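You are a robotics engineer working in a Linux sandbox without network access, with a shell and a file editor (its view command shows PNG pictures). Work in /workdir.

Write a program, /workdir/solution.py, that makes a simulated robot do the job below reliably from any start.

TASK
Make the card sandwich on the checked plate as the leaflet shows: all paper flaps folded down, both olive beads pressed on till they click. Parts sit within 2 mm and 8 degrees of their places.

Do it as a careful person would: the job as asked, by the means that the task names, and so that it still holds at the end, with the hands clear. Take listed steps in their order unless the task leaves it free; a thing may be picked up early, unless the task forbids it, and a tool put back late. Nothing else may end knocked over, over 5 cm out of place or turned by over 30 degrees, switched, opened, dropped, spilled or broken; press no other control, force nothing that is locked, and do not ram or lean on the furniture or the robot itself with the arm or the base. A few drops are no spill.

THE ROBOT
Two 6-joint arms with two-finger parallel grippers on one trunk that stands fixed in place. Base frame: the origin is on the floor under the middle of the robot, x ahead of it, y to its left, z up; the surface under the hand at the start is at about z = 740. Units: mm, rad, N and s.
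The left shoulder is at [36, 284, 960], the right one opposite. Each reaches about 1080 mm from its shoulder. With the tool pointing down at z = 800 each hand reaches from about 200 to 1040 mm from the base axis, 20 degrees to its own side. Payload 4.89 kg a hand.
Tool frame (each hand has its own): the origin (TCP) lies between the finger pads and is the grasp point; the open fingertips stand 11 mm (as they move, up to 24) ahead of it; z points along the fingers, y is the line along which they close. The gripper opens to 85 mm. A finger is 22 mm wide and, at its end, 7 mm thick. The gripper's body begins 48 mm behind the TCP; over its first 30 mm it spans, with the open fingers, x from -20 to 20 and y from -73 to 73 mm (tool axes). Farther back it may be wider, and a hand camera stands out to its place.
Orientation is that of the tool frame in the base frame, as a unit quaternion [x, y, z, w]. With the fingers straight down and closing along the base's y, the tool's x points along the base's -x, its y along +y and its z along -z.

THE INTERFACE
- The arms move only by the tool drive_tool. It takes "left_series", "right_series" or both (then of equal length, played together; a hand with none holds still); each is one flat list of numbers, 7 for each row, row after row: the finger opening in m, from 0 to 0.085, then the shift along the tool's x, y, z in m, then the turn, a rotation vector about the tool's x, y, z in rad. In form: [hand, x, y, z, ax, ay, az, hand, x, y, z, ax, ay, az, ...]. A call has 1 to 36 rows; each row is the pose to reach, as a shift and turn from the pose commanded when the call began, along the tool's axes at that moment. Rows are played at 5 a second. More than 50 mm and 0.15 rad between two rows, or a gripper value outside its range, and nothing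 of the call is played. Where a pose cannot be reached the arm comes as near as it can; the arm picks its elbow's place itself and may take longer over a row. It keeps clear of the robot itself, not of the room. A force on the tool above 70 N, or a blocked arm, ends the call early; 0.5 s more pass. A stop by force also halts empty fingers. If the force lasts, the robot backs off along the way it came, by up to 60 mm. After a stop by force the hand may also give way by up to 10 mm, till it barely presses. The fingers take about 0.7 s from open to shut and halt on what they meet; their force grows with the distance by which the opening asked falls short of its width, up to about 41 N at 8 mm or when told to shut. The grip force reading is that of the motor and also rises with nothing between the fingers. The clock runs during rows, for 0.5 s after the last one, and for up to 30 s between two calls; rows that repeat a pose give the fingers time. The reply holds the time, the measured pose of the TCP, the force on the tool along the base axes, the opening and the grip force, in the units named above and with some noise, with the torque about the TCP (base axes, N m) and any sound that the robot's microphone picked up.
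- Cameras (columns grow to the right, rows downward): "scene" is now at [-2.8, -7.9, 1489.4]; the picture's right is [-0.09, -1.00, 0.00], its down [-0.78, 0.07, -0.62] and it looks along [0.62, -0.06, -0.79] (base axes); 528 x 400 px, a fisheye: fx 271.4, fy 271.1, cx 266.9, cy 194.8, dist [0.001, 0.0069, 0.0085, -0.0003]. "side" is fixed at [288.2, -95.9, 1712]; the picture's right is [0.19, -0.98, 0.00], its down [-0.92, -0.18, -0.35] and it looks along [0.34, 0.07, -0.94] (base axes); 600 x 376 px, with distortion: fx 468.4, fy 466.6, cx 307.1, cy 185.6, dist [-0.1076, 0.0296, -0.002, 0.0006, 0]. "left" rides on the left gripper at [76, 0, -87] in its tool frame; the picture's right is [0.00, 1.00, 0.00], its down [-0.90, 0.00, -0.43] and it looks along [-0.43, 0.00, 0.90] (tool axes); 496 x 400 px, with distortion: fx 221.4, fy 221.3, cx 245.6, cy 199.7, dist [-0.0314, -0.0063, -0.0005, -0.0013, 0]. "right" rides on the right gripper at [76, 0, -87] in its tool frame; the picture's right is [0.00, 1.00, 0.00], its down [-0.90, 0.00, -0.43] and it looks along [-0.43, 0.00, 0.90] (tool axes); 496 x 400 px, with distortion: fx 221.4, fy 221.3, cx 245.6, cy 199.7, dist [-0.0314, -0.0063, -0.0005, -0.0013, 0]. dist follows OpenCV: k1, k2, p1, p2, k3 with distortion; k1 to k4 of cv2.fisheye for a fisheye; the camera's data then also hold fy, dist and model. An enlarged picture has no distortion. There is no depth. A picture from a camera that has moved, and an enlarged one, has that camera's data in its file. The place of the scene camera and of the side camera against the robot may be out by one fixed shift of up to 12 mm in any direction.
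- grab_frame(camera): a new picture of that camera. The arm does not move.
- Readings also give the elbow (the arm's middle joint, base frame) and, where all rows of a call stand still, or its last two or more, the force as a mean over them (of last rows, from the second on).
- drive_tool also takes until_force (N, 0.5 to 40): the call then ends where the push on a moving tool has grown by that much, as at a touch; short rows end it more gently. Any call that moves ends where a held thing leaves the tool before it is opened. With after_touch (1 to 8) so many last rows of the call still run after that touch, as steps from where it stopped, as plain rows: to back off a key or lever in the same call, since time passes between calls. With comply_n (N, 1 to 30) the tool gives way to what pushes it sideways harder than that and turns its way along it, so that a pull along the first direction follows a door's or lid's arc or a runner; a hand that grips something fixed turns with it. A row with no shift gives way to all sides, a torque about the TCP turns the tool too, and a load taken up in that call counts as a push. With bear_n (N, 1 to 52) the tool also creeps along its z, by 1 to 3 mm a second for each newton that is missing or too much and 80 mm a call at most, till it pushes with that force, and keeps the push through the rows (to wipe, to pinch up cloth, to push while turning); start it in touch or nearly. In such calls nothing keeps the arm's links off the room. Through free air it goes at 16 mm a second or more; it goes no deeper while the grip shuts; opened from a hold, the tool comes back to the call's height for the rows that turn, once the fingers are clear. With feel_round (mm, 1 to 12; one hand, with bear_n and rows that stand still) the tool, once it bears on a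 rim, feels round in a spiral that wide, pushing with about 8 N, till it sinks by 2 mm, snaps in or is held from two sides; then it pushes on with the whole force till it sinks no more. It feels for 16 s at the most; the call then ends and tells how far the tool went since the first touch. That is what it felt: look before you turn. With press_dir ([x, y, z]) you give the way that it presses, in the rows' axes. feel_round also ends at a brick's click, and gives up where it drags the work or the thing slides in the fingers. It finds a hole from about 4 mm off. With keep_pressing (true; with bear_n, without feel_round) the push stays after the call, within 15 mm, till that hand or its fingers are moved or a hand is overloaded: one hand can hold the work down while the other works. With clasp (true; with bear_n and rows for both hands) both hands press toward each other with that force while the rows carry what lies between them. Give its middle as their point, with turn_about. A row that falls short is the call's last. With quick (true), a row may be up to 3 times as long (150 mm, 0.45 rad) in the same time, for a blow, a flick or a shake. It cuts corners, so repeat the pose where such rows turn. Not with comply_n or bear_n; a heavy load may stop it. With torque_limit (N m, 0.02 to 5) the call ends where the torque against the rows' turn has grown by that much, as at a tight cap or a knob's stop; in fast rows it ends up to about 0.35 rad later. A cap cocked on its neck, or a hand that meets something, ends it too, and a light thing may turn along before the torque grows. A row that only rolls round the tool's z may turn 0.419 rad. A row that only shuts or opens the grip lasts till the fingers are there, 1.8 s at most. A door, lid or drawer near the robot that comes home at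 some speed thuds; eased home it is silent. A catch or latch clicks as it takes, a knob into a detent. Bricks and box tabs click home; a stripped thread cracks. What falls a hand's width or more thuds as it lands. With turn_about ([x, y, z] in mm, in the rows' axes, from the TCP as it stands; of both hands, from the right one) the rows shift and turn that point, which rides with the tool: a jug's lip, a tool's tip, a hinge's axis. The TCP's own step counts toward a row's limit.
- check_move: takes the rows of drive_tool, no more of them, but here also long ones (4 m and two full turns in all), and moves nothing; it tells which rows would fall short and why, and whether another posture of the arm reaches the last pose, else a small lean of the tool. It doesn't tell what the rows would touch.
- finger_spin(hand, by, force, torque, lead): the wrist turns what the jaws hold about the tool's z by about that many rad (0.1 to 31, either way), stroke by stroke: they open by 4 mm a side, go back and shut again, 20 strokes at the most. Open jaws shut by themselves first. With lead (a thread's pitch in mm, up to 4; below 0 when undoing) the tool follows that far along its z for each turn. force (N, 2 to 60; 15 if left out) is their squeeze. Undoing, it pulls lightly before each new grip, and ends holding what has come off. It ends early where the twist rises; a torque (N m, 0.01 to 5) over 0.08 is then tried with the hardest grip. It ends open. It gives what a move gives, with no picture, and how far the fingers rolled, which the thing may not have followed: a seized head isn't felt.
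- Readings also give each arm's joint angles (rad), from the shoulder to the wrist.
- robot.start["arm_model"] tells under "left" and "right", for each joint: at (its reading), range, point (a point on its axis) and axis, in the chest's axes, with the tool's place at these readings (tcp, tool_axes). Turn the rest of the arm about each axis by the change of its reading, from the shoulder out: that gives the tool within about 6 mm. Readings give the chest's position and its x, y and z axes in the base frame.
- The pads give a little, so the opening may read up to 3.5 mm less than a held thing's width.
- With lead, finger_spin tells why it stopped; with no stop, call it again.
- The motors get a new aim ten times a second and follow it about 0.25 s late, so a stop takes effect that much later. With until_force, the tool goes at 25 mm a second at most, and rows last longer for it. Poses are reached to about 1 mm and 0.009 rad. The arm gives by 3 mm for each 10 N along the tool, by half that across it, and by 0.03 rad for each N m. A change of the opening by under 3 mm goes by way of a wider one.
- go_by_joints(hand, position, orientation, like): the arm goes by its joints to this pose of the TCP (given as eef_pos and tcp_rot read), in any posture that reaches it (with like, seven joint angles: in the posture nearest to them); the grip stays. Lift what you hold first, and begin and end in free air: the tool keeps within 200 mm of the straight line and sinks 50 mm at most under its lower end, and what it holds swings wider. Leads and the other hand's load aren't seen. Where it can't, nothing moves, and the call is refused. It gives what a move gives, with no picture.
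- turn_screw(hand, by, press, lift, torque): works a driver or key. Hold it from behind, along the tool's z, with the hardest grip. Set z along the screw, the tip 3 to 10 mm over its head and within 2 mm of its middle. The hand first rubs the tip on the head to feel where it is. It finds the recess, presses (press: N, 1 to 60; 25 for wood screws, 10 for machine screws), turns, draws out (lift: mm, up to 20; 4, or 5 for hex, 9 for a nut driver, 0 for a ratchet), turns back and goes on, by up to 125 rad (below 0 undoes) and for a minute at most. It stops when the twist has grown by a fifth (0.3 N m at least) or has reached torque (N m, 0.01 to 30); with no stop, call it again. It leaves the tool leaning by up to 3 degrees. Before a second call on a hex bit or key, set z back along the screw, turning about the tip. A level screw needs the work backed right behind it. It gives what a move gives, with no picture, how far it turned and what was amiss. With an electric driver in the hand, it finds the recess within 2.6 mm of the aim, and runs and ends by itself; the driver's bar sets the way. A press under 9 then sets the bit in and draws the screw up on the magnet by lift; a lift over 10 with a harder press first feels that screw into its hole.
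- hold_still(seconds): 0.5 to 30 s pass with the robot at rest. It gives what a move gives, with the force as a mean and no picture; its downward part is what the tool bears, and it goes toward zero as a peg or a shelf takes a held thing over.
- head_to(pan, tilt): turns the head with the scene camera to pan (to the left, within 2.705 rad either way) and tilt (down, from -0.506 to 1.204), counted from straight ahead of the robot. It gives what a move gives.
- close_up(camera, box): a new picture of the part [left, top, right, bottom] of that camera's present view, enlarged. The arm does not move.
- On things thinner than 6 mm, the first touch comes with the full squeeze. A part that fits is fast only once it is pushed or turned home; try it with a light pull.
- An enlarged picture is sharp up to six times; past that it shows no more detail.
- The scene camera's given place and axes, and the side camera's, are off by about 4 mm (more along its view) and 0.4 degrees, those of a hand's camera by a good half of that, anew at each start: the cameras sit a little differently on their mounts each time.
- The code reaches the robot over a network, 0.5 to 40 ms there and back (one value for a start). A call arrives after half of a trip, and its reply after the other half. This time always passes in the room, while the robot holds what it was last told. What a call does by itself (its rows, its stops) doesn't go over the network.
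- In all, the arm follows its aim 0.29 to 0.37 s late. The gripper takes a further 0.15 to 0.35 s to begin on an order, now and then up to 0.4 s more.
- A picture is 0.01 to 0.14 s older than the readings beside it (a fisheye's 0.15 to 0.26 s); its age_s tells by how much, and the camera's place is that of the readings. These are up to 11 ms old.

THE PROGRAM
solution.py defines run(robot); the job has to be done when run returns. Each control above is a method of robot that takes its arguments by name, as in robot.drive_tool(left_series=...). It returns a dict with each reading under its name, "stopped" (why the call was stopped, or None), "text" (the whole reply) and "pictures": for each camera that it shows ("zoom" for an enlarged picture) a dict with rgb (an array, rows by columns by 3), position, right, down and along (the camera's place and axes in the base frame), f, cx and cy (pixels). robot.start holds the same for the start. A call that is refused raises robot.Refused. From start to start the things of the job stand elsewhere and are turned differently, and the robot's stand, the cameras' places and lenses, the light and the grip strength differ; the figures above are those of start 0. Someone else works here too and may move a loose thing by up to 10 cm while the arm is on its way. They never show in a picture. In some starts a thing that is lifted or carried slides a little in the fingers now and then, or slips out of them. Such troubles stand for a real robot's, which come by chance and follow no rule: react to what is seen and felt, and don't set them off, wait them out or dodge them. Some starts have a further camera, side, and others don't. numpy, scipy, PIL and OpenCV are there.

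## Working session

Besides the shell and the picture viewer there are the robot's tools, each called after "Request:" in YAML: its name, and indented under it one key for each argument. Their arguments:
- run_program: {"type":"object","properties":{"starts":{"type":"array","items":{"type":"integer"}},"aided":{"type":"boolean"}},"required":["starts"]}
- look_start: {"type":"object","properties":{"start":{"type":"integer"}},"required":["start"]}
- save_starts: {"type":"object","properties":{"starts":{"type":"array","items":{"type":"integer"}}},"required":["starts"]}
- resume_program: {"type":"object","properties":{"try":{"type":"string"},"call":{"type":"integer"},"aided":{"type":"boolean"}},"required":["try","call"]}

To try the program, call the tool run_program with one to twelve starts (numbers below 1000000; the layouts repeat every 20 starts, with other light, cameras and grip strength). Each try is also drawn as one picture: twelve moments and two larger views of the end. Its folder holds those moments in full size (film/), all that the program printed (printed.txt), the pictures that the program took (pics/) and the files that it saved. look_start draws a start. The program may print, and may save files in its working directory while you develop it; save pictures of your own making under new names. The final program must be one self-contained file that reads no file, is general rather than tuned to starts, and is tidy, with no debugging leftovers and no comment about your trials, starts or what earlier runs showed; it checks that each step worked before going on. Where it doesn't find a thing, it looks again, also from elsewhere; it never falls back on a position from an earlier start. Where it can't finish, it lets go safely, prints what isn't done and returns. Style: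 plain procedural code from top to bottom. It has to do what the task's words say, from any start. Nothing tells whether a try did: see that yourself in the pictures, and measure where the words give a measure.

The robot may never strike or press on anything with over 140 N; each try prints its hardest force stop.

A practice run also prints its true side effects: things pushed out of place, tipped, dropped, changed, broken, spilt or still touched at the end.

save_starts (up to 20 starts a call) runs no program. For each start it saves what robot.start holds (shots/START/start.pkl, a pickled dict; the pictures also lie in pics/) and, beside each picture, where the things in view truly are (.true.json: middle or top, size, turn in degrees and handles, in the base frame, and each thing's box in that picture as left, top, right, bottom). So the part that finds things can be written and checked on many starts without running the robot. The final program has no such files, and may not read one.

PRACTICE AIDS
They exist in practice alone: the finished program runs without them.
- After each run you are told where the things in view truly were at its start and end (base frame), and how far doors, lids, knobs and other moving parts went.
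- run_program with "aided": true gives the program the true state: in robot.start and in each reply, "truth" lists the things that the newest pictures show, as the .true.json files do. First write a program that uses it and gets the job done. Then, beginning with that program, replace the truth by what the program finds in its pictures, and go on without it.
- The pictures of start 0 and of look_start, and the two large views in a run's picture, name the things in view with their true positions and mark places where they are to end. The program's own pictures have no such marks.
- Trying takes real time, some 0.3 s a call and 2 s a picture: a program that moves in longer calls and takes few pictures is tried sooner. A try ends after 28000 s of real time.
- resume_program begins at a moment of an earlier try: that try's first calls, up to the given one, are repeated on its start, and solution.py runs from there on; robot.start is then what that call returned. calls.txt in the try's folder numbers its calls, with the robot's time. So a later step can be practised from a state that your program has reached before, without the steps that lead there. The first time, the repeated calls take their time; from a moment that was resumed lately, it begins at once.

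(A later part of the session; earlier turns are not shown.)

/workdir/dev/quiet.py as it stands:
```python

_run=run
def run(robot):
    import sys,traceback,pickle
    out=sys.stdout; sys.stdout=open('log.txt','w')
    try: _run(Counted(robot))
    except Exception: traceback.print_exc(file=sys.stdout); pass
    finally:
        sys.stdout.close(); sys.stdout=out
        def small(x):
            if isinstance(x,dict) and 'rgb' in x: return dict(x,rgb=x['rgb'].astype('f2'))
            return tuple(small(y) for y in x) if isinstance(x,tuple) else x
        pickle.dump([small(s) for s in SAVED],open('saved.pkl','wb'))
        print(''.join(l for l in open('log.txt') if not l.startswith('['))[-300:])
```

```bash
cd /workdir; ls; ls dev src; wc -l src/*; cat dev/build.sh; cat src/a_core.py src/b_plate.py
```

```text
dev
pics
runs
shots
solution.py
src
start0
dev:
a1.py
a2.py
a3.py
b1.py
b2.py
b3.py
build.sh
c1.py
cal0.py
dbg.py
drop.py
e.py
ed.py
h1.py
h2.py
lib.py
lib0.py
m.png
m2.png
mont.py
old_core.py
p1.py
p2.py
p3.py
p4.py
p5.py
p6.py
p7.py
quiet.py
resume.py
side0.png
side18.png
side9.png
sum.py
sum2.py
sum3.py
sv.py
t1.py
t2.py
t3.py
t4.py
t5.py
t6.py
t7.py
tab.py
tab2.py
util.py
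v1.py
v2.py
v3.py

src:
a_core.py
b_plate.py
c_see.py
d_job.py
  278 src/a_core.py
  126 src/b_plate.py
  284 src/c_see.py
  390 src/d_job.py
 1078 total
cd /workdir; cat src/*.py dev/dbg.py "$@" dev/quiet.py > solution.py; python -m pyflakes solution.py 2>/dev/null; python -c "import ast;ast.parse(open('solution.py').read())"
"""Builds the card sandwich on the checked plate. Units are mm, rad and N, in the base frame.

A pose is (x, y, z, lean about x, lean about y, yaw); with all angles zero the tool points down.
"""
import itertools
import re

import cv2
import numpy as np
from scipy import ndimage, signal
from scipy.optimize import least_squares
from scipy.spatial.transform import Rotation

UP = np.array([0.0, 0.0, 1.0])
LEVEL = np.eye(3)
SIDE = {"left": 1, "right": -1}
TOOL_DOWN = np.diag([-1.0, 1.0, -1.0])
LENS_PLACE = np.array([75.6, 0.0, -86.5])
LENS_AXES = np.array([[0.0, 1.0, 0.0], [-0.9026, 0.0, -0.4305], [-0.4305, 0.0, 0.9026]]).T

TABLE = 740.0
PLATE_HEIGHT = 25.5
PLATE_RADIUS = 66.0
CHECK = 9.833
PIN = np.array([-11.0, 11.0, 0.0])
PIN_SPAN = 2 * np.linalg.norm(PIN)
PIN_HEIGHT = 53.0
CLEAR_HEIGHT = TABLE + PLATE_HEIGHT + PIN_HEIGHT + 45
HOLE_RADIUS = 2.75
FLAP_THICKNESS = 0.5
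OVERHANG = 8.0
MAP_HALF = (260, 290)

# The layers in the leaflet's order. Size: x, y and thickness. Skew: turn of the edges against the holes.
# Tint: log red/green and log blue/green of the middle, then of the rest of the face.
# Crust: log brightness of the flaps against the face.
CARDS = {
    "pale bread": {"size": (60, 57, 6), "tint": (0.10, -0.02, 0.10, -0.01), "crust": -0.15},
    "lettuce": {"size": (60, 69, 3), "tint": (-0.20, -0.67, -0.22, -0.71), "round": True},
    "ham": {"size": (57, 64, 3), "tint": (0.37, -0.02, 0.34, -0.01), "round": True},
    "cheese": {"size": (54, 54, 3), "tint": (0.22, -1.10, 0.21, -1.07), "skew": 0.105},
    "onion": {"size": (56, 56, 3), "tint": (0.19, 0.18, 0.28, 0.28), "round": True},
    "dark bread": {"size": (60, 57, 6), "tint": (0.10, -0.02, 0.10, -0.01), "crust": -0.65},
    "bacon": {"size": (46, 66, 3), "tint": (0.54, -0.25, 0.51, -0.23)},
    "tomato": {"size": (58, 58, 3), "tint": (1.17, -0.33, 1.21, -0.30), "round": True},
    "egg": {"size": (56, 62, 3), "tint": (0.32, -1.33, -0.01, -0.02), "round": True},
    "seeded bread": {"size": (60, 57, 6), "tint": (0.21, -0.34, 0.22, -0.35)},
}
# Radius and height of the bead's outline about its middle, from the bored end to the red end.
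BEAD = np.array([[5.0, -10.0], [8.0, -6.0], [8.0, 4.0], [4.5, 9.0], [2.6, 10.0]])
CAP_HEIGHT = 9.5

state = {}


class Unfinished(Exception):
    """A step could not be done."""


# ---------------------------------------------------------------- geometry

def turn(angle):
    return Rotation.from_rotvec(UP * angle).as_matrix()


def unit(v):
    return v / np.linalg.norm(v, axis=-1, keepdims=True)


def wrap(angle, period=2 * np.pi):
    return (angle + period / 2) % period - period / 2


def heading(v):
    return np.arctan2(v[1], v[0])


def make_pose(place, yaw=0.0, lean=(0.0, 0.0)):
    return np.array([*place, lean[0], lean[1], yaw], float)


def shifted(pose, shift):
    return pose + np.r_[shift, 0.0, 0.0, 0.0]


def at_height(pose, height):
    return shifted(pose, UP * (height - pose[2]))


def axes_of(pose):
    return Rotation.from_rotvec([pose[3], pose[4], 0.0]).as_matrix() @ turn(pose[5]) @ TOOL_DOWN


def lean_to(direction):
    """The rotation vector that tips the vertical over to this direction."""
    hinge = np.cross(UP, direction)
    return hinge / max(np.linalg.norm(hinge), 1e-9) * np.arctan2(np.linalg.norm(hinge), direction[2])


def pose_of(place, axes, near_yaw):
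    lean = lean_to(-axes[:, 2])
    flat = Rotation.from_rotvec(-lean).as_matrix() @ axes @ TOOL_DOWN
    return make_pose(place, near_yaw + wrap(heading(flat[:, 0]) - near_yaw), lean)


def tip_ahead(opening):
    """How far the fingertips stand ahead of the TCP."""
    return np.interp(opening, [0, 16, 28, 40, 48, 57, 70, 85], [23.9, 24.3, 23.7, 22.5, 21.3, 19.5, 16.1, 11.0])


def behind(pose, distance):
    return shifted(pose, -axes_of(pose)[:, 2] * distance)


# ---------------------------------------------------------------- moving

def read(hand, name):
    return np.array(state["reply"][f"{hand}_{name}"], float)


def measured(hand):
    axes = Rotation.from_quat(read(hand, "tcp_rot")).as_matrix()
    return pose_of(read(hand, "eef_pos"), axes, state["aim"][hand][5])


def track_aim(hand, goal):
    """Keeps up the commanded pose, which rows count from. Returns whether the hand got to its goal."""
    error = measured(hand) - goal
    reached = not state["reply"]["stopped"] and np.linalg.norm(error[:3]) < 8
    gain = np.repeat([0.4, 0.2], 3) * (np.linalg.norm(read(hand, "force")) < 2)
    if not reached:
        gain[:6 if abs(error[3:]).max() > 0.015 else 3] = 1
    state["aim"][hand] = goal + gain * error
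    return reached


def play(hand, poses, openings, **options):
    """Drives through the poses, one a row. Returns False if the hand stopped early or fell short."""
    for first in range(0, len(poses), 20):
        base = state["aim"][hand]
        axes = axes_of(base)
        series = []
        for pose, opening in zip(poses[first:first + 20], openings[first:first + 20]):
            shift = axes.T @ (pose[:3] - base[:3]) / 1000
            series += [opening / 1000, *shift, *Rotation.from_matrix(axes.T @ axes_of(pose)).as_rotvec()]
        reply = state["robot"].drive_tool(**{f"{hand}_series": [float(v) for v in series]}, **options)
        state["reply"], state["opening"][hand] = reply, opening
        state["clicked"] |= bool(re.search(r"^heard.*(snap|click)", reply["text"], re.MULTILINE))
        dbg_call(hand, options)
        if not track_aim(hand, pose):
            return False
    return True


def move(hand, *goals, step=45.0, opening=None, settle=0, **options):
    """Goes through the goals in straight lines, by at most step a row."""
    poses, last = [], state["aim"][hand]
    for goal in goals:
        way = goal - last
        count = int(max(np.linalg.norm(way[:3]) / step, (np.hypot(*way[3:5]) + abs(way[5])) / 0.14)) + 1
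        poses += [last + way * (k + 1) / count for k in range(count)]
        last = goal
    poses += [last] * settle
    opening = state["opening"][hand] if opening is None else opening
    return play(hand, poses, [opening] * len(poses), **options)


def travel(hand, goal, **options):
    """Goes up, across above the pins and down to the goal."""
    corners = [at_height(pose, CLEAR_HEIGHT) for pose in (state["aim"][hand], goal) if pose[2] < CLEAR_HEIGHT]
    return move(hand, *corners, goal, **options)


def set_fingers(hand, opening):
    """Opens or shuts slowly. While they shut, the hand backs off so that the fingertips keep their depth."""
    now = float(np.clip(read(hand, "opening"), 0, 85))
    openings = [*np.linspace(now, opening, int(abs(opening - now) / 5) + 2)[1:], opening]
    rises = [max(0.0, tip_ahead(gap) - tip_ahead(now)) for gap in openings]
    play(hand, [behind(state["aim"][hand], rise) for rise in rises], openings)


def park(hand):
    here = state["aim"][hand]
    rest = make_pose([450, 420 * SIDE[hand], 1000])
    if np.linalg.norm(here - rest) > 10:
        move(hand, at_height(here, max(here[2], 930)), rest)


def use(hand):
    """Takes the other hand out of this one's way."""
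    park("right" if hand == "left" else "left")
    return hand


# ---------------------------------------------------------------- pictures

def camera(picture, fix=np.zeros(7), white=1.0):
    """A picture with its pinhole model, corrected by fix (shift, turn, focal scale) and white balance."""
    axes = Rotation.from_matrix(np.stack([picture["right"], picture["down"], picture["along"]], 1)).as_matrix()
    return {"rgb": (picture["rgb"] / white).astype(np.float32),
            "place": picture["position"] + axes @ fix[:3],
            "axes": axes @ Rotation.from_rotvec(fix[3:6]).as_matrix(),
            "f": picture["f"] * (1 + fix[6]),
            "centre": np.array([picture["cx"], picture["cy"]])}


def project(view, points):
    q = (points - view["place"]) @ view["axes"]
    return q[..., :2] / q[..., 2:] * view["f"] + view["centre"]


def rays(view, pixels):
    flat = (pixels - view["centre"]) / view["f"]
    return unit(np.concatenate([flat, np.ones_like(flat[..., :1])], -1) @ view["axes"].T)


def on_level(view, pixels, height):
    way = rays(view, pixels)
    return view["place"] + way * (height - view["place"][2]) / way[..., 2:]


def triangulate(views, points):
    """Where the lines of sight through these points meet, and by how much they miss."""
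    ways = [unit(point - view["place"]) for view, point in zip(views, points)]
    across = [LEVEL - np.outer(way, way) for way in ways]
    spot = np.linalg.solve(sum(across), sum(a @ view["place"] for a, view in zip(across, views)))
    return spot, max(np.linalg.norm(a @ (spot - view["place"])) for a, view in zip(across, views))


def snap(hand, point, half):
    """An enlarged picture from the hand's camera, reaching half to each side of the point."""
    pose, lens = measured(hand), state["lens"][hand]
    q = ((point - pose[:3]) @ axes_of(pose) - LENS_PLACE) @ LENS_AXES
    flat = q[:2] / q[2]
    pixel = flat * (1 + lens["dist"][0] * flat @ flat) * lens["f"] + [lens["cx"], lens["cy"]]
    reach = np.clip(half * lens["f"] / q[2], 20, 190) * np.array([1.25, 1.0])
    middle = np.clip(pixel, reach, lens["rgb"].shape[1::-1] - reach)
    box = [round(edge) for edge in (*(middle - reach), *(middle + reach))]
    return state["robot"].close_up(camera=hand, box=box)["pictures"]["zoom"]


def look(hand, point, half):
    return camera(snap(hand, point, half), state["fix"][hand], state["white"][hand])


def viewpoint(point, distance, yaw=0.0, pitch=0.0):
    """The pose from which the hand's camera looks straight at the point."""
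    pose = make_pose(point, yaw, turn(yaw)[:2, 1] * pitch)
    return shifted(pose, -axes_of(pose) @ (LENS_PLACE + LENS_AXES[:, 2] * distance))


def look_twice(hand, point, half):
    """A stereo pair of the point."""
    views = []
    for side in (-SIDE[hand], SIDE[hand]):
        travel(hand, make_pose(point + [-20, 55 * side, 115]), opening=85, settle=2)
        views.append(look(hand, point, half))
    return views


def lattice(middle, axes, half, grain):
    """Evenly spaced points of a plane; half is one reach, or one for each of its axes."""
    x, y = (np.arange(-count, count + 1) * grain for count in np.round(np.ones(2) * half / grain))
    return middle + x[:, None, None] * axes[:, 0] + y[None, :, None] * axes[:, 1]


def colours(view, points):
    """The colours that the view shows at a grid of points."""
    pixels = project(view, points).astype(np.float32)
    return cv2.remap(view["rgb"], pixels[..., 0], pixels[..., 1], cv2.INTER_LINEAR, borderMode=cv2.BORDER_REPLICATE)


def tint(rgb):
    """Log red/green and log blue/green, which depend little on the brightness."""
    light = np.log(rgb + 5)
    return light[..., [0, 2]] - light[..., [1]]


# ---------------------------------------------------------------- the plate

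def spot_checks(view, middle, half, grain, yaws):
    """Strength, middle and yaw of the best match with the plate's checks."""
    points = lattice(middle, LEVEL, half, grain)
    blue = tint(colours(view, points)) @ [-1, 1]
    blue -= ndimage.gaussian_filter(blue, CHECK / grain)
    disc = np.linalg.norm(lattice(0, LEVEL, 6 * CHECK, grain), axis=2) < 6 * CHECK
    matches = []
    for yaw in yaws:
        phase = (points @ turn(yaw))[..., :2] * np.pi / CHECK
        waves = signal.fftconvolve(blue[..., None] * np.exp(1j * phase), disc[..., None] / disc.sum(), "same", (0, 1))
        strength = abs(waves).min(2)
        best = np.unravel_index(strength.argmax(), strength.shape)
        offset = wrap(np.angle(waves[best]) - phase[best] - np.pi / 2, np.pi) * CHECK / np.pi
        matches.append((strength[best], points[best] + turn(yaw)[:, :2] @ offset, yaw))
    return max(matches, key=lambda match: match[0])


def find_plate():
    """Rough place and yaw of the plate, from the head camera."""
    robot = state["robot"]
    for pan, tilt in [(0, 0.87), (0.45, 0.87), (-0.45, 0.87), (0, 0.65), (0, 1.1)]:
        robot.head_to(pan=pan, tilt=tilt)
        robot.hold_still(seconds=0.5)
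        view = camera(robot.close_up(camera="scene", box=[164, 110, 364, 290])["pictures"]["zoom"])
        middle = on_level(view, view["centre"], TABLE + PLATE_HEIGHT)
        strength, middle, yaw = spot_checks(view, middle, 400, 2.5, np.radians(np.arange(-45, 45, 3)))
        dbg("plate", strength, middle, yaw)
        if strength > 0.05:
            return middle, yaw
    raise Unfinished("the checked plate was not found")


def check_edges(view, middle, yaw):
    """Pixels on the visible edges between checks, with each edge's place, normal and polarity on the plate."""
    lines = [(i, j) for i in range(-5, 6) for j in np.arange(-5.5, 6) if np.hypot(i, j) < 5.6]
    spots = np.array([[i, j, 0] for i, j in lines] + [[j, i, 0] for i, j in lines]) * CHECK
    normals = np.repeat(LEVEL[:2], len(lines), 0)
    across = np.linspace(-3, 3, 61)
    cuts = spots[:, None] + normals[:, None] * across[:, None]
    rgb = np.array([colours(view, (cuts + normals[:, None, [1, 0, 2]] * along) @ turn(yaw).T + middle)
                    for along in np.linspace(-2.5, 2.5, 7)], float)
    slope = ndimage.gaussian_filter1d(rgb[..., 0].mean(0), 3, order=1, axis=1)
    weight = np.clip(abs(slope) - 0.4 * abs(slope).max(1, keepdims=True), 1e-9, None)
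    offset = weight @ across / weight.sum(1)
    blue = tint(rgb.mean(0)) @ [-1, 1]
    free = (rgb[..., 2].min((0, 2)) > 0.6 * rgb[..., 2].max((0, 2))) & (abs(blue[:, 0] - blue[:, -1]) > 0.12)
    seen = project(view, (spots + normals * offset[:, None])[free] @ turn(yaw).T + middle)
    return seen, spots[free], normals[free], np.sign(slope.sum(1))[free]


def edge_errors(view, edges, middle, yaw):
    """How far each seen edge lies from where a plate at this pose has it."""
    seen, spots, normals, _ = edges
    return (((on_level(view, seen, middle[2]) - middle) @ turn(yaw) - spots) * normals).sum(1)


def white_point(view, middle):
    """The colour cast, from the white checks."""
    rgb = colours(view, lattice(middle, LEVEL, 38, 1.0)).reshape(-1, 3) + 1
    blue = rgb[:, 2] / rgb[:, 0]
    white = rgb[(blue < np.quantile(blue, 0.2)) & (rgb[:, 1] > np.median(rgb[:, 1]))]
    white = white[white.max(1) <= max(250, np.quantile(white.max(1), 0.2))]
    return np.median(white / white[:, 1:2], 0)


def calibrate(hand, middle, yaw, distance):
    """Fits the hand camera's mounting error and the plate's pose to five views of the checks."""
    records = []
    for swing, pitch, farther in [(0, -0.2, 100), (1.4, 0, 10), (0.7, -0.35, 0), (-0.9, 0, 10), (0, 0.3, 0)]:
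        move(hand, viewpoint(middle, distance + farther, -SIDE[hand] * swing, pitch), opening=85, settle=2)
        picture = snap(hand, middle, 68 if records else 90)
        _, middle, yaw = spot_checks(camera(picture), middle, 100, 1.0, yaw + np.radians(np.arange(-2, 3)))
        records.append((picture, check_edges(camera(picture), middle, yaw)))

    def misfit(x):
        errors = [edge_errors(camera(shot, x[:7]), edges, x[7:10], x[10]) - edges[3] * x[11] for shot, edges in records]
        return np.concatenate([*errors, [x[6] * 20]])

    fit = least_squares(misfit, np.r_[np.zeros(7), middle, yaw, 0], loss="soft_l1", f_scale=0.1, x_scale="jac")
    view, middle = camera(picture, fit.x[:7]), fit.x[7:10]
    pins = np.array([PIN, -PIN])[:, None] + UP * np.linspace(5, 40, 15)[:, None]
    yaws = [fit.x[10], wrap(fit.x[10] + np.pi / 2, np.pi)]
    yaw = min(yaws, key=lambda angle: colours(view, middle + pins @ turn(angle).T)[..., 2].mean())
    state["fix"][hand], state["white"][hand], state["plate"] = fit.x[:7], white_point(view, middle), (middle, yaw)
    dbg("calib", hand, fit.x.round(4), yaw, np.median(abs(fit.fun)).round(3), len(fit.fun), state["white"][hand])
    return len(fit.fun) > 300 and np.median(abs(fit.fun)) < 0.25


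def refine_plate(view, middle, yaw, leeway):
    """Updates the plate's pose, if the view shows it within leeway of this one."""
    edges = check_edges(view, middle, yaw)
    if len(edges[0]) < 15:
        dbg("track few", len(edges[0]))
        return False
    fit = least_squares(lambda x: edge_errors(view, edges, middle + [x[0], x[1], 0], yaw + x[2] / 50),
                        np.zeros(3), loss="soft_l1", f_scale=0.1)
    dbg("track", leeway, middle + [*fit.x[:2], 0] - state["plate"][0], np.degrees(yaw + fit.x[2] / 50), len(fit.fun), (abs(fit.fun) < 0.4).sum())
    if abs(fit.x).max() > leeway or (abs(fit.fun) < 0.4).sum() < max(15, 0.55 * len(fit.fun)):
        return False
    state["plate"] = middle + [*fit.x[:2], 0], yaw + fit.x[2] / 50
    return True


def plate_in_place(hand):
    """Whether the loose plate is still where it was, judged from where the hand is now."""
    return refine_plate(look(hand, state["plate"][0], 70), *state["plate"], 1.5)


def follow_plate(hand):
    """Finds the plate again from straight above, and returns that view."""
    middle, yaw = state["plate"]
    for height, half in [(100, 70), (200, 170), (100, 70), (300, 250), (130, 75)]:
        travel(hand, make_pose(middle + [70, 0, height]), step=35, settle=2)
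        view = look(hand, middle, half)
        strength, spot, angle = spot_checks(view, middle, half + 20, 2.0, yaw + np.radians(np.arange(-44, 45, 2)))
        near = np.linalg.norm(spot - middle) < 12
        dbg("follow", strength, spot - middle, angle)
        if strength > 0.03:
            middle = spot
            if near and half < 100 and refine_plate(view, spot, angle, 2.5):
                return view
    raise Unfinished("the plate was lost from sight")
```

```bash
cd /workdir; cat src/c_see.py
```

```text
# ---------------------------------------------------------------- searching the table

def stitch(views, middle, half, grain):
    """Blends views, favouring the darker exposures, into one that seems taken from far above."""
    points = lattice(middle, LEVEL, half, grain)
    total, weights = 0.0, 1e-9
    for view in views:
        pixels, rgb = project(view, points), colours(view, points)
        inside = np.clip(np.minimum(pixels, view["rgb"].shape[1::-1] - pixels).min(2, keepdims=True), 0, 40)
        weight = inside * (300 / (rgb.sum(2, keepdims=True) + 30)) ** 6
        total, weights = total + rgb * weight, weights + weight
    return {"rgb": (total / weights).astype(np.float32), "middle": middle, "place": middle + UP * 1e5,
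            "axes": np.array([[0.0, 1, 0], [1, 0, 0], [0, 0, -1]]), "f": 1e5 / grain,
            "centre": (np.array(points.shape[1::-1]) - 1) / 2}


def survey(standpoint):
    """Maps the table round the plate, each hand taking its own side."""
    centre = state["centre"]
    for hand, side in SIDE.items():
        travel(use(hand), make_pose(centre + np.multiply(standpoint, [1, side, 1])), opening=85, settle=2)
        views = [look(hand, centre + [x, y * side, 0], 100) for x in (-170, -10, 150) for y in (40, 220, 420)]
        state["maps"][hand] = stitch(views, centre + [0, 240 * side, 0], MAP_HALF, 0.5)
        dbg_save("map", state["maps"][hand])


def likely_places(spot, name):
    """Yields where to look for a thing: first by the maps at hand, then by new ones from other standpoints."""
    for standpoint in [None, (-30, 190, 350), (-10, 130, 330), (-90, 270, 330)]:
        if standpoint:
            survey(standpoint)
            state["visited"] = []
        places = [point for _, point in best_apart([place for view in state["maps"].values() for place in spot(view, name)])
                  if not any(name == sought and np.linalg.norm(point - seen) < 20 for sought, seen in state["visited"])]
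        for point in places[:4 if standpoint else 1]:
            state["visited"].append((name, point))
            yield point


def search(spot, measure, name, expected=()):
    """Looks closely at the expected and then the likely places. Returns the nearer hand and what it measured."""
    for point in itertools.chain(expected, likely_places(spot, name)):
        hand = use("left" if point[1] > state["centre"][1] else "right")
        found = measure(hand, point, name)
        if found:
            return hand, *found
    raise Unfinished(f"the {name} was not found")


def best_apart(places):
    """Sorts (cost, point, ...) entries by cost and drops those close to a better one."""
    kept = []
    for place in sorted(places, key=lambda entry: entry[0]):
        if all(np.linalg.norm(place[1] - other[1]) > 20 for other in kept):
            kept.append(place)
    return kept


def clutter(view, points):
    """How much the view's colours change across a grid of points."""
    light = np.log(cv2.GaussianBlur(colours(view, points), (0, 0), 1.0) + 25)
    return np.linalg.norm(np.concatenate(np.gradient(light, axis=(0, 1)), 2), axis=2)


def clear_grip(view, middle, axis, opening, tried):
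    """The yaw, and the offset along the fingers' width, at which both fingers come down on plain ground."""
    local = lattice(0, LEVEL, 32, 0.5)
    points, radius = local + middle - UP * 5, np.linalg.norm(local, axis=2)
    colour = tint(cv2.GaussianBlur(colours(view, points), (0, 0), 2.0))
    strange = np.linalg.norm(colour - np.median(colour[abs(radius - 13) < 1], 0), axis=2)
    obstacle = (np.clip(strange - 0.05, 0, 0.1) + np.clip(clutter(view, points) - 0.03, 0, 0.1)) * (radius > 12)

    def cost(grip):
        yaw, offset = grip
        x, y, _ = np.moveaxis(local @ turn(yaw), 2, 0)
        fingers = (abs(x - offset) < 13) & (abs(y) > 7) & (abs(y) < opening / 2 + 9)
        awkward = 0.002 * abs(yaw) if axis[2] > 0.9 else 0.01 * abs(wrap(yaw - heading(axis), np.pi)) ** 0.5
        repeats = sum(abs(wrap(yaw - old_yaw, np.pi)) < 0.3 and offset == old for old_yaw, old in tried)
        return obstacle[fingers].mean() + awkward + 0.0004 * abs(offset) + 0.02 * repeats

    yaws = wrap(np.arange(12) * np.pi / 12 + heading(axis), np.pi)
    dbg("grips", [(round(np.degrees(g[0])), g[1], round(float(cost(g)), 4)) for g in sorted(itertools.product(yaws, (0, -5, 5)), key=cost)[:4]])
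    return min(itertools.product(yaws, (0, -5, 5)), key=cost)


# ---------------------------------------------------------------- seeing cards

def ring_scores(flat, grain):
    """How well the edges round each point of a flattened picture form a punched hole, up to 1."""
    light = np.log(cv2.GaussianBlur(flat, (0, 0), 1.0) + 25)
    gx, gy = np.gradient(light, grain, axis=(0, 1))
    xx, yy, xy = (gx * gx).sum(2), (gy * gy).sum(2), (gx * gy).sum(2)
    total = xx + yy + 0.002 / grain ** 2
    offsets = lattice(0, LEVEL, HOLE_RADIUS + 4 * grain, grain)
    ring = np.exp(-0.5 * ((np.linalg.norm(offsets, axis=2) - HOLE_RADIUS) / grain) ** 2)
    ring, angle = ring / ring.sum(), 2 * np.arctan2(offsets[..., 1], offsets[..., 0])
    return (cv2.filter2D((xx - yy) / total, -1, ring * np.cos(angle))
            + cv2.filter2D(2 * xy / total, -1, ring * np.sin(angle)))


def find_holes(view, middle, axes, half, grain=0.2):
    """Pairs of holes a pin span apart in the given plane, as (score, two points), best first."""
    points = lattice(middle, axes, half, grain)
    score = ring_scores(colours(view, points), grain)
    peaks = (score == ndimage.maximum_filter(score, int(4 / grain))) & (score > 0.3)
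    sides = [(np.roll(score, 1, k)[peaks], np.roll(score, -1, k)[peaks]) for k in (0, 1)]
    holes, score = points[peaks], score[peaks]
    for axis, (before, after) in zip(axes.T, sides):
        holes += np.outer((after - before) / (2 * score - before - after + 1e-9), axis * grain / 2)
    misfit = abs(np.linalg.norm(holes[:, None] - holes, axis=2) - PIN_SPAN)
    pairs = [(score[i] + score[j] - 0.05 * misfit[i, j], holes[[i, j]]) for i, j in np.argwhere(np.triu(misfit < 5))]
    return sorted(pairs, key=lambda pair: -pair[0])


def card_yaw(holes):
    plate_yaw = state["plate"][1]
    return plate_yaw + wrap(heading(holes[0] - holes[1]) - heading(PIN) - plate_yaw, np.pi)


def unlikeness(view, middle, axes):
    """For each card's name, how little the colours at this pose look like that card."""
    local = lattice(0, LEVEL, 36, 0.5)
    rgb = colours(view, middle + local @ axes.T)
    radius = np.linalg.norm(local, axis=2)
    face = (abs(radius - 20.5) < 1.5) | (abs(radius - 11.25) < 0.75)
    beyond = (abs(local[..., :2]) - [30, 28.5]).max(2)
    rim = (abs(beyond - 2.5) < 1.5) & (abs(local[..., :2]).min(2) < 16)
    seen = np.r_[tint(rgb[radius < 8]).mean(0), tint(rgb[face]).mean(0)]
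    crust = np.log((np.median(rgb[rim, 0]) + 5) / (np.median(rgb[face, 0]) + 5))
    state["dbg"] = (seen, round(crust, 2))
    return {name: np.linalg.norm(seen - card["tint"]) / (0.5 + np.linalg.norm(card["tint"]))
            + 0.2 * abs(crust - card.get("crust", crust)) for name, card in CARDS.items()}


def likest(view, middle, axes):
    """The entry of CARDS that the view shows at this pose; empty if it shows none."""
    costs = unlikeness(view, middle, axes)
    dbg("   shows", state["dbg"], [(n, round(float(costs[n]), 2)) for n in sorted(costs, key=costs.get)[:2]])
    name = min(costs, key=costs.get)
    return CARDS[name] if costs[name] < 0.4 else {}


def spot_card(view, name):
    """Places on a map that may hold this card, as (cost, point)."""
    pairs = find_holes(view, view["middle"], LEVEL, MAP_HALF, 0.5)
    return [(unlikeness(view, middle, turn(card_yaw(holes)))[name] + 0.2 * cost, middle)
            for cost, middle, holes in best_apart([(-score, holes.mean(0), holes) for score, holes in pairs])]


def fit_holes(views, point):
    """The two holes of the card near the point, in space, or None. Level planes are tried before slanted ones."""
    fits = []
    leans = [np.zeros(3)] + [turn(k * np.pi / 4)[:, 0] * slant for slant in (0.33, 0.66) for k in range(8)]
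    for plane in Rotation.from_rotvec(leans).as_matrix():
        for (score, holes), (other_score, others) in itertools.product(*(find_holes(view, point, plane, 48)[:4]
                                                                         for view in views)):
            if (holes[0] - holes[1]) @ (others[0] - others[1]) < 0:
                others = others[::-1]
            spots, misses = zip(*(triangulate(views, pair) for pair in zip(holes, others)))
            misfit = sum(misses) + abs(np.linalg.norm(spots[0] - spots[1]) - PIN_SPAN)
            if score + other_score > 1.7 and misfit < 1.5 and TABLE - 5 < spots[0][2] < TABLE + 100:
                fits.append((score + other_score - 0.3 * misfit, np.array(spots)))
        if any(score > 2.8 for score, _ in fits):
            break
    dbg("holes", [round(float(f[0]), 2) for f in fits])
    return max(fits, key=lambda fit: fit[0])[1] if fits else None


def card_axes(views, holes):
    """The card's axes: of the planes through its holes, the one where both views show the same details, or None."""
    def details(view, axes):
        light = np.log(colours(view, lattice(holes.mean(0), axes, 28, 0.5)) + 25)
        return unit(np.tanh((cv2.GaussianBlur(light, (0, 0), 1) - cv2.GaussianBlur(light, (0, 0), 4)) / 0.03).ravel())

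    flat, line = turn(card_yaw(holes)), unit(holes[0] - holes[1])
    rising = Rotation.from_rotvec(unit(np.cross(line, UP)) * np.arcsin(line[2])).as_matrix() @ flat
    options = Rotation.from_rotvec(np.outer(np.radians(np.arange(-50, 51)), line)).as_matrix() @ rising
    matches = [details(views[0], axes) @ details(views[1], axes) for axes in options]
    best = options[np.argmax(matches)]
    dbg("match", max(matches))
    if max(matches) < 0.55 or best[2, 2] < 0.6:
        return None
    return best if best[2, 2] < np.cos(0.1) else flat


def measure_card(hand, point, name):
    """Middle and axes of the named card's face, if it lies near the point."""
    views = look_twice(hand, point, 50)
    holes = fit_holes(views, point)
    dbg("card", name, point, None if holes is None else holes.mean(0)); dbg_save("card", (name, point, *views))
    axes = None if holes is None else card_axes(views, holes)
    dbg("lean", axes is not None and np.degrees(lean_to(axes[:, 2])))
    if axes is None or all(likest(view, holes.mean(0), axes) is not CARDS[name] for view in views):
        return None
    return holes.mean(0), axes


# ---------------------------------------------------------------- seeing beads

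def patches(mask):
    """The pixels of each connected patch of the mask."""
    labels, _ = ndimage.label(mask)
    return [np.argwhere(labels[box] == label)[:, ::-1] + [box[1].start, box[0].start]
            for label, box in enumerate(ndimage.find_objects(labels), 1)]


def olive_blobs(view, height):
    """The olive blobs about as large as a bead, each with its pixels per mm and the pixels of its red end."""
    rgb = cv2.GaussianBlur(view["rgb"], (0, 0), 1.2)
    red, blue = np.moveaxis(tint(rgb), 2, 0)
    olive = (blue < -0.3) & (red < 0.03) & (rgb[..., 1] < 170)
    reds, blobs = patches((red > 0.45) & (blue > -0.5)), []
    for pixels in patches(ndimage.binary_opening(ndimage.binary_fill_holes(olive), iterations=2)):
        middle = pixels.mean(0)
        scale = view["f"] / np.linalg.norm(on_level(view, middle, height) - view["place"])
        if 80 < len(pixels) / scale ** 2 < 700:
            caps = [spot for spot in reds if len(spot) > scale ** 2 and np.hypot(*(spot - middle).T).max() < 14 * scale]
            cap = max(caps, key=lambda spot: rgb[spot[:, 1], spot[:, 0], 0].mean(), default=pixels[:0])
            outline = cv2.convexHull(np.r_[pixels, cap].astype(np.float32))[:, 0]
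            blobs.append({"middle": middle, "outline": outline, "scale": scale, "cap": cap})
    return blobs


def blob_at(view, point):
    blobs = olive_blobs(view, point[2])
    return min(blobs, key=lambda blob: np.linalg.norm(blob["middle"] - project(view, point)), default=None)


def bead_misfit(view, blob, middle, axis):
    """By how many mm a bead at this pose differs from the blob, in outline and in its red end."""
    angles = np.linspace(0, 2 * np.pi, 24, endpoint=False)
    circle = np.stack([np.cos(angles), np.sin(angles)], 1)
    across = circle @ Rotation.from_rotvec(lean_to(axis)).as_matrix()[:, :2].T
    surface = middle + BEAD[:, :1, None] * across + BEAD[:, 1:, None] * axis
    outline = (project(view, surface) @ circle.T).max((0, 1)) - (blob["outline"] @ circle.T).max(0)
    if len(blob["cap"]):
        cap = 0.3 * np.linalg.norm(project(view, middle + CAP_HEIGHT * axis) - blob["cap"].mean(0)) / blob["scale"]
    else:
        cap = 10 * max(0.0, axis @ unit(view["place"] - middle) - 0.1)
    return np.r_[(outline - 0.7 * outline.mean()) / blob["scale"], cap]


def fit_bead(views, point):
    """Middle and axis (toward the red end) of the bead near the point, or None."""
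    blobs = [blob_at(view, point) for view in views]
    if None in blobs:
        return None
    sights = list(zip(views, blobs))
    middle, miss = triangulate(views, [on_level(view, blob["middle"], point[2]) for view, blob in sights])
    dbg("blob", point, middle, miss, [round(len(b["cap"]) / b["scale"] ** 2) for b in blobs])
    if miss > 2 or not TABLE < middle[2] < TABLE + 105:
        return None
    if all(len(blob["cap"]) > 15 * blob["scale"] ** 2 for blob in blobs):
        cap, miss = triangulate(views, [on_level(view, blob["cap"].mean(0), point[2]) for view, blob in sights])
        dbg("cap", cap - CAP_HEIGHT * UP, cap - middle, miss)
        if miss < 1 and cap[2] > middle[2] + 3 and unit(cap - middle)[2] > 0.8:
            return cap - CAP_HEIGHT * UP, UP

    def misfit(x):
        return np.concatenate([bead_misfit(view, blob, x[:3], unit(x[3:])) for view, blob in sights] + [[x[3:] @ x[3:] - 1]])

    fit = min((least_squares(misfit, np.r_[middle, axis], loss="soft_l1", f_scale=0.5, max_nfev=30)
               for axis in (*LEVEL[:2], *-LEVEL[:2])), key=lambda result: result.cost)
    dbg("bead", fit.x, abs(fit.fun).mean(), np.median(fit.fun))
    return (fit.x[:3], unit(fit.x[3:])) if abs(fit.fun).mean() < 0.6 else None


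def spot_beads(view, _):
    """Places on a map that may hold a bead. The stack and the leaflet's printed olives, far back, come last."""
    plate = state["plate"][0]
    places = [on_level(view, blob["middle"], plate[2]) for blob in olive_blobs(view, plate[2])]
    return [(place[0] - plate[0] if np.linalg.norm(place - plate) > PLATE_RADIUS else 215, place) for place in places]


def measure_bead(hand, point, _):
    """Middle and axis of a loose bead near the point, or None."""
    views = look_twice(hand, point, 40)
    bead = fit_bead(views, point)
    dbg_save("bead", (point, *views))
    if bead and any(np.linalg.norm(bead[0] - seat_of(side)) < 8 for side in state["beads on"]):
        return None
    return bead
```

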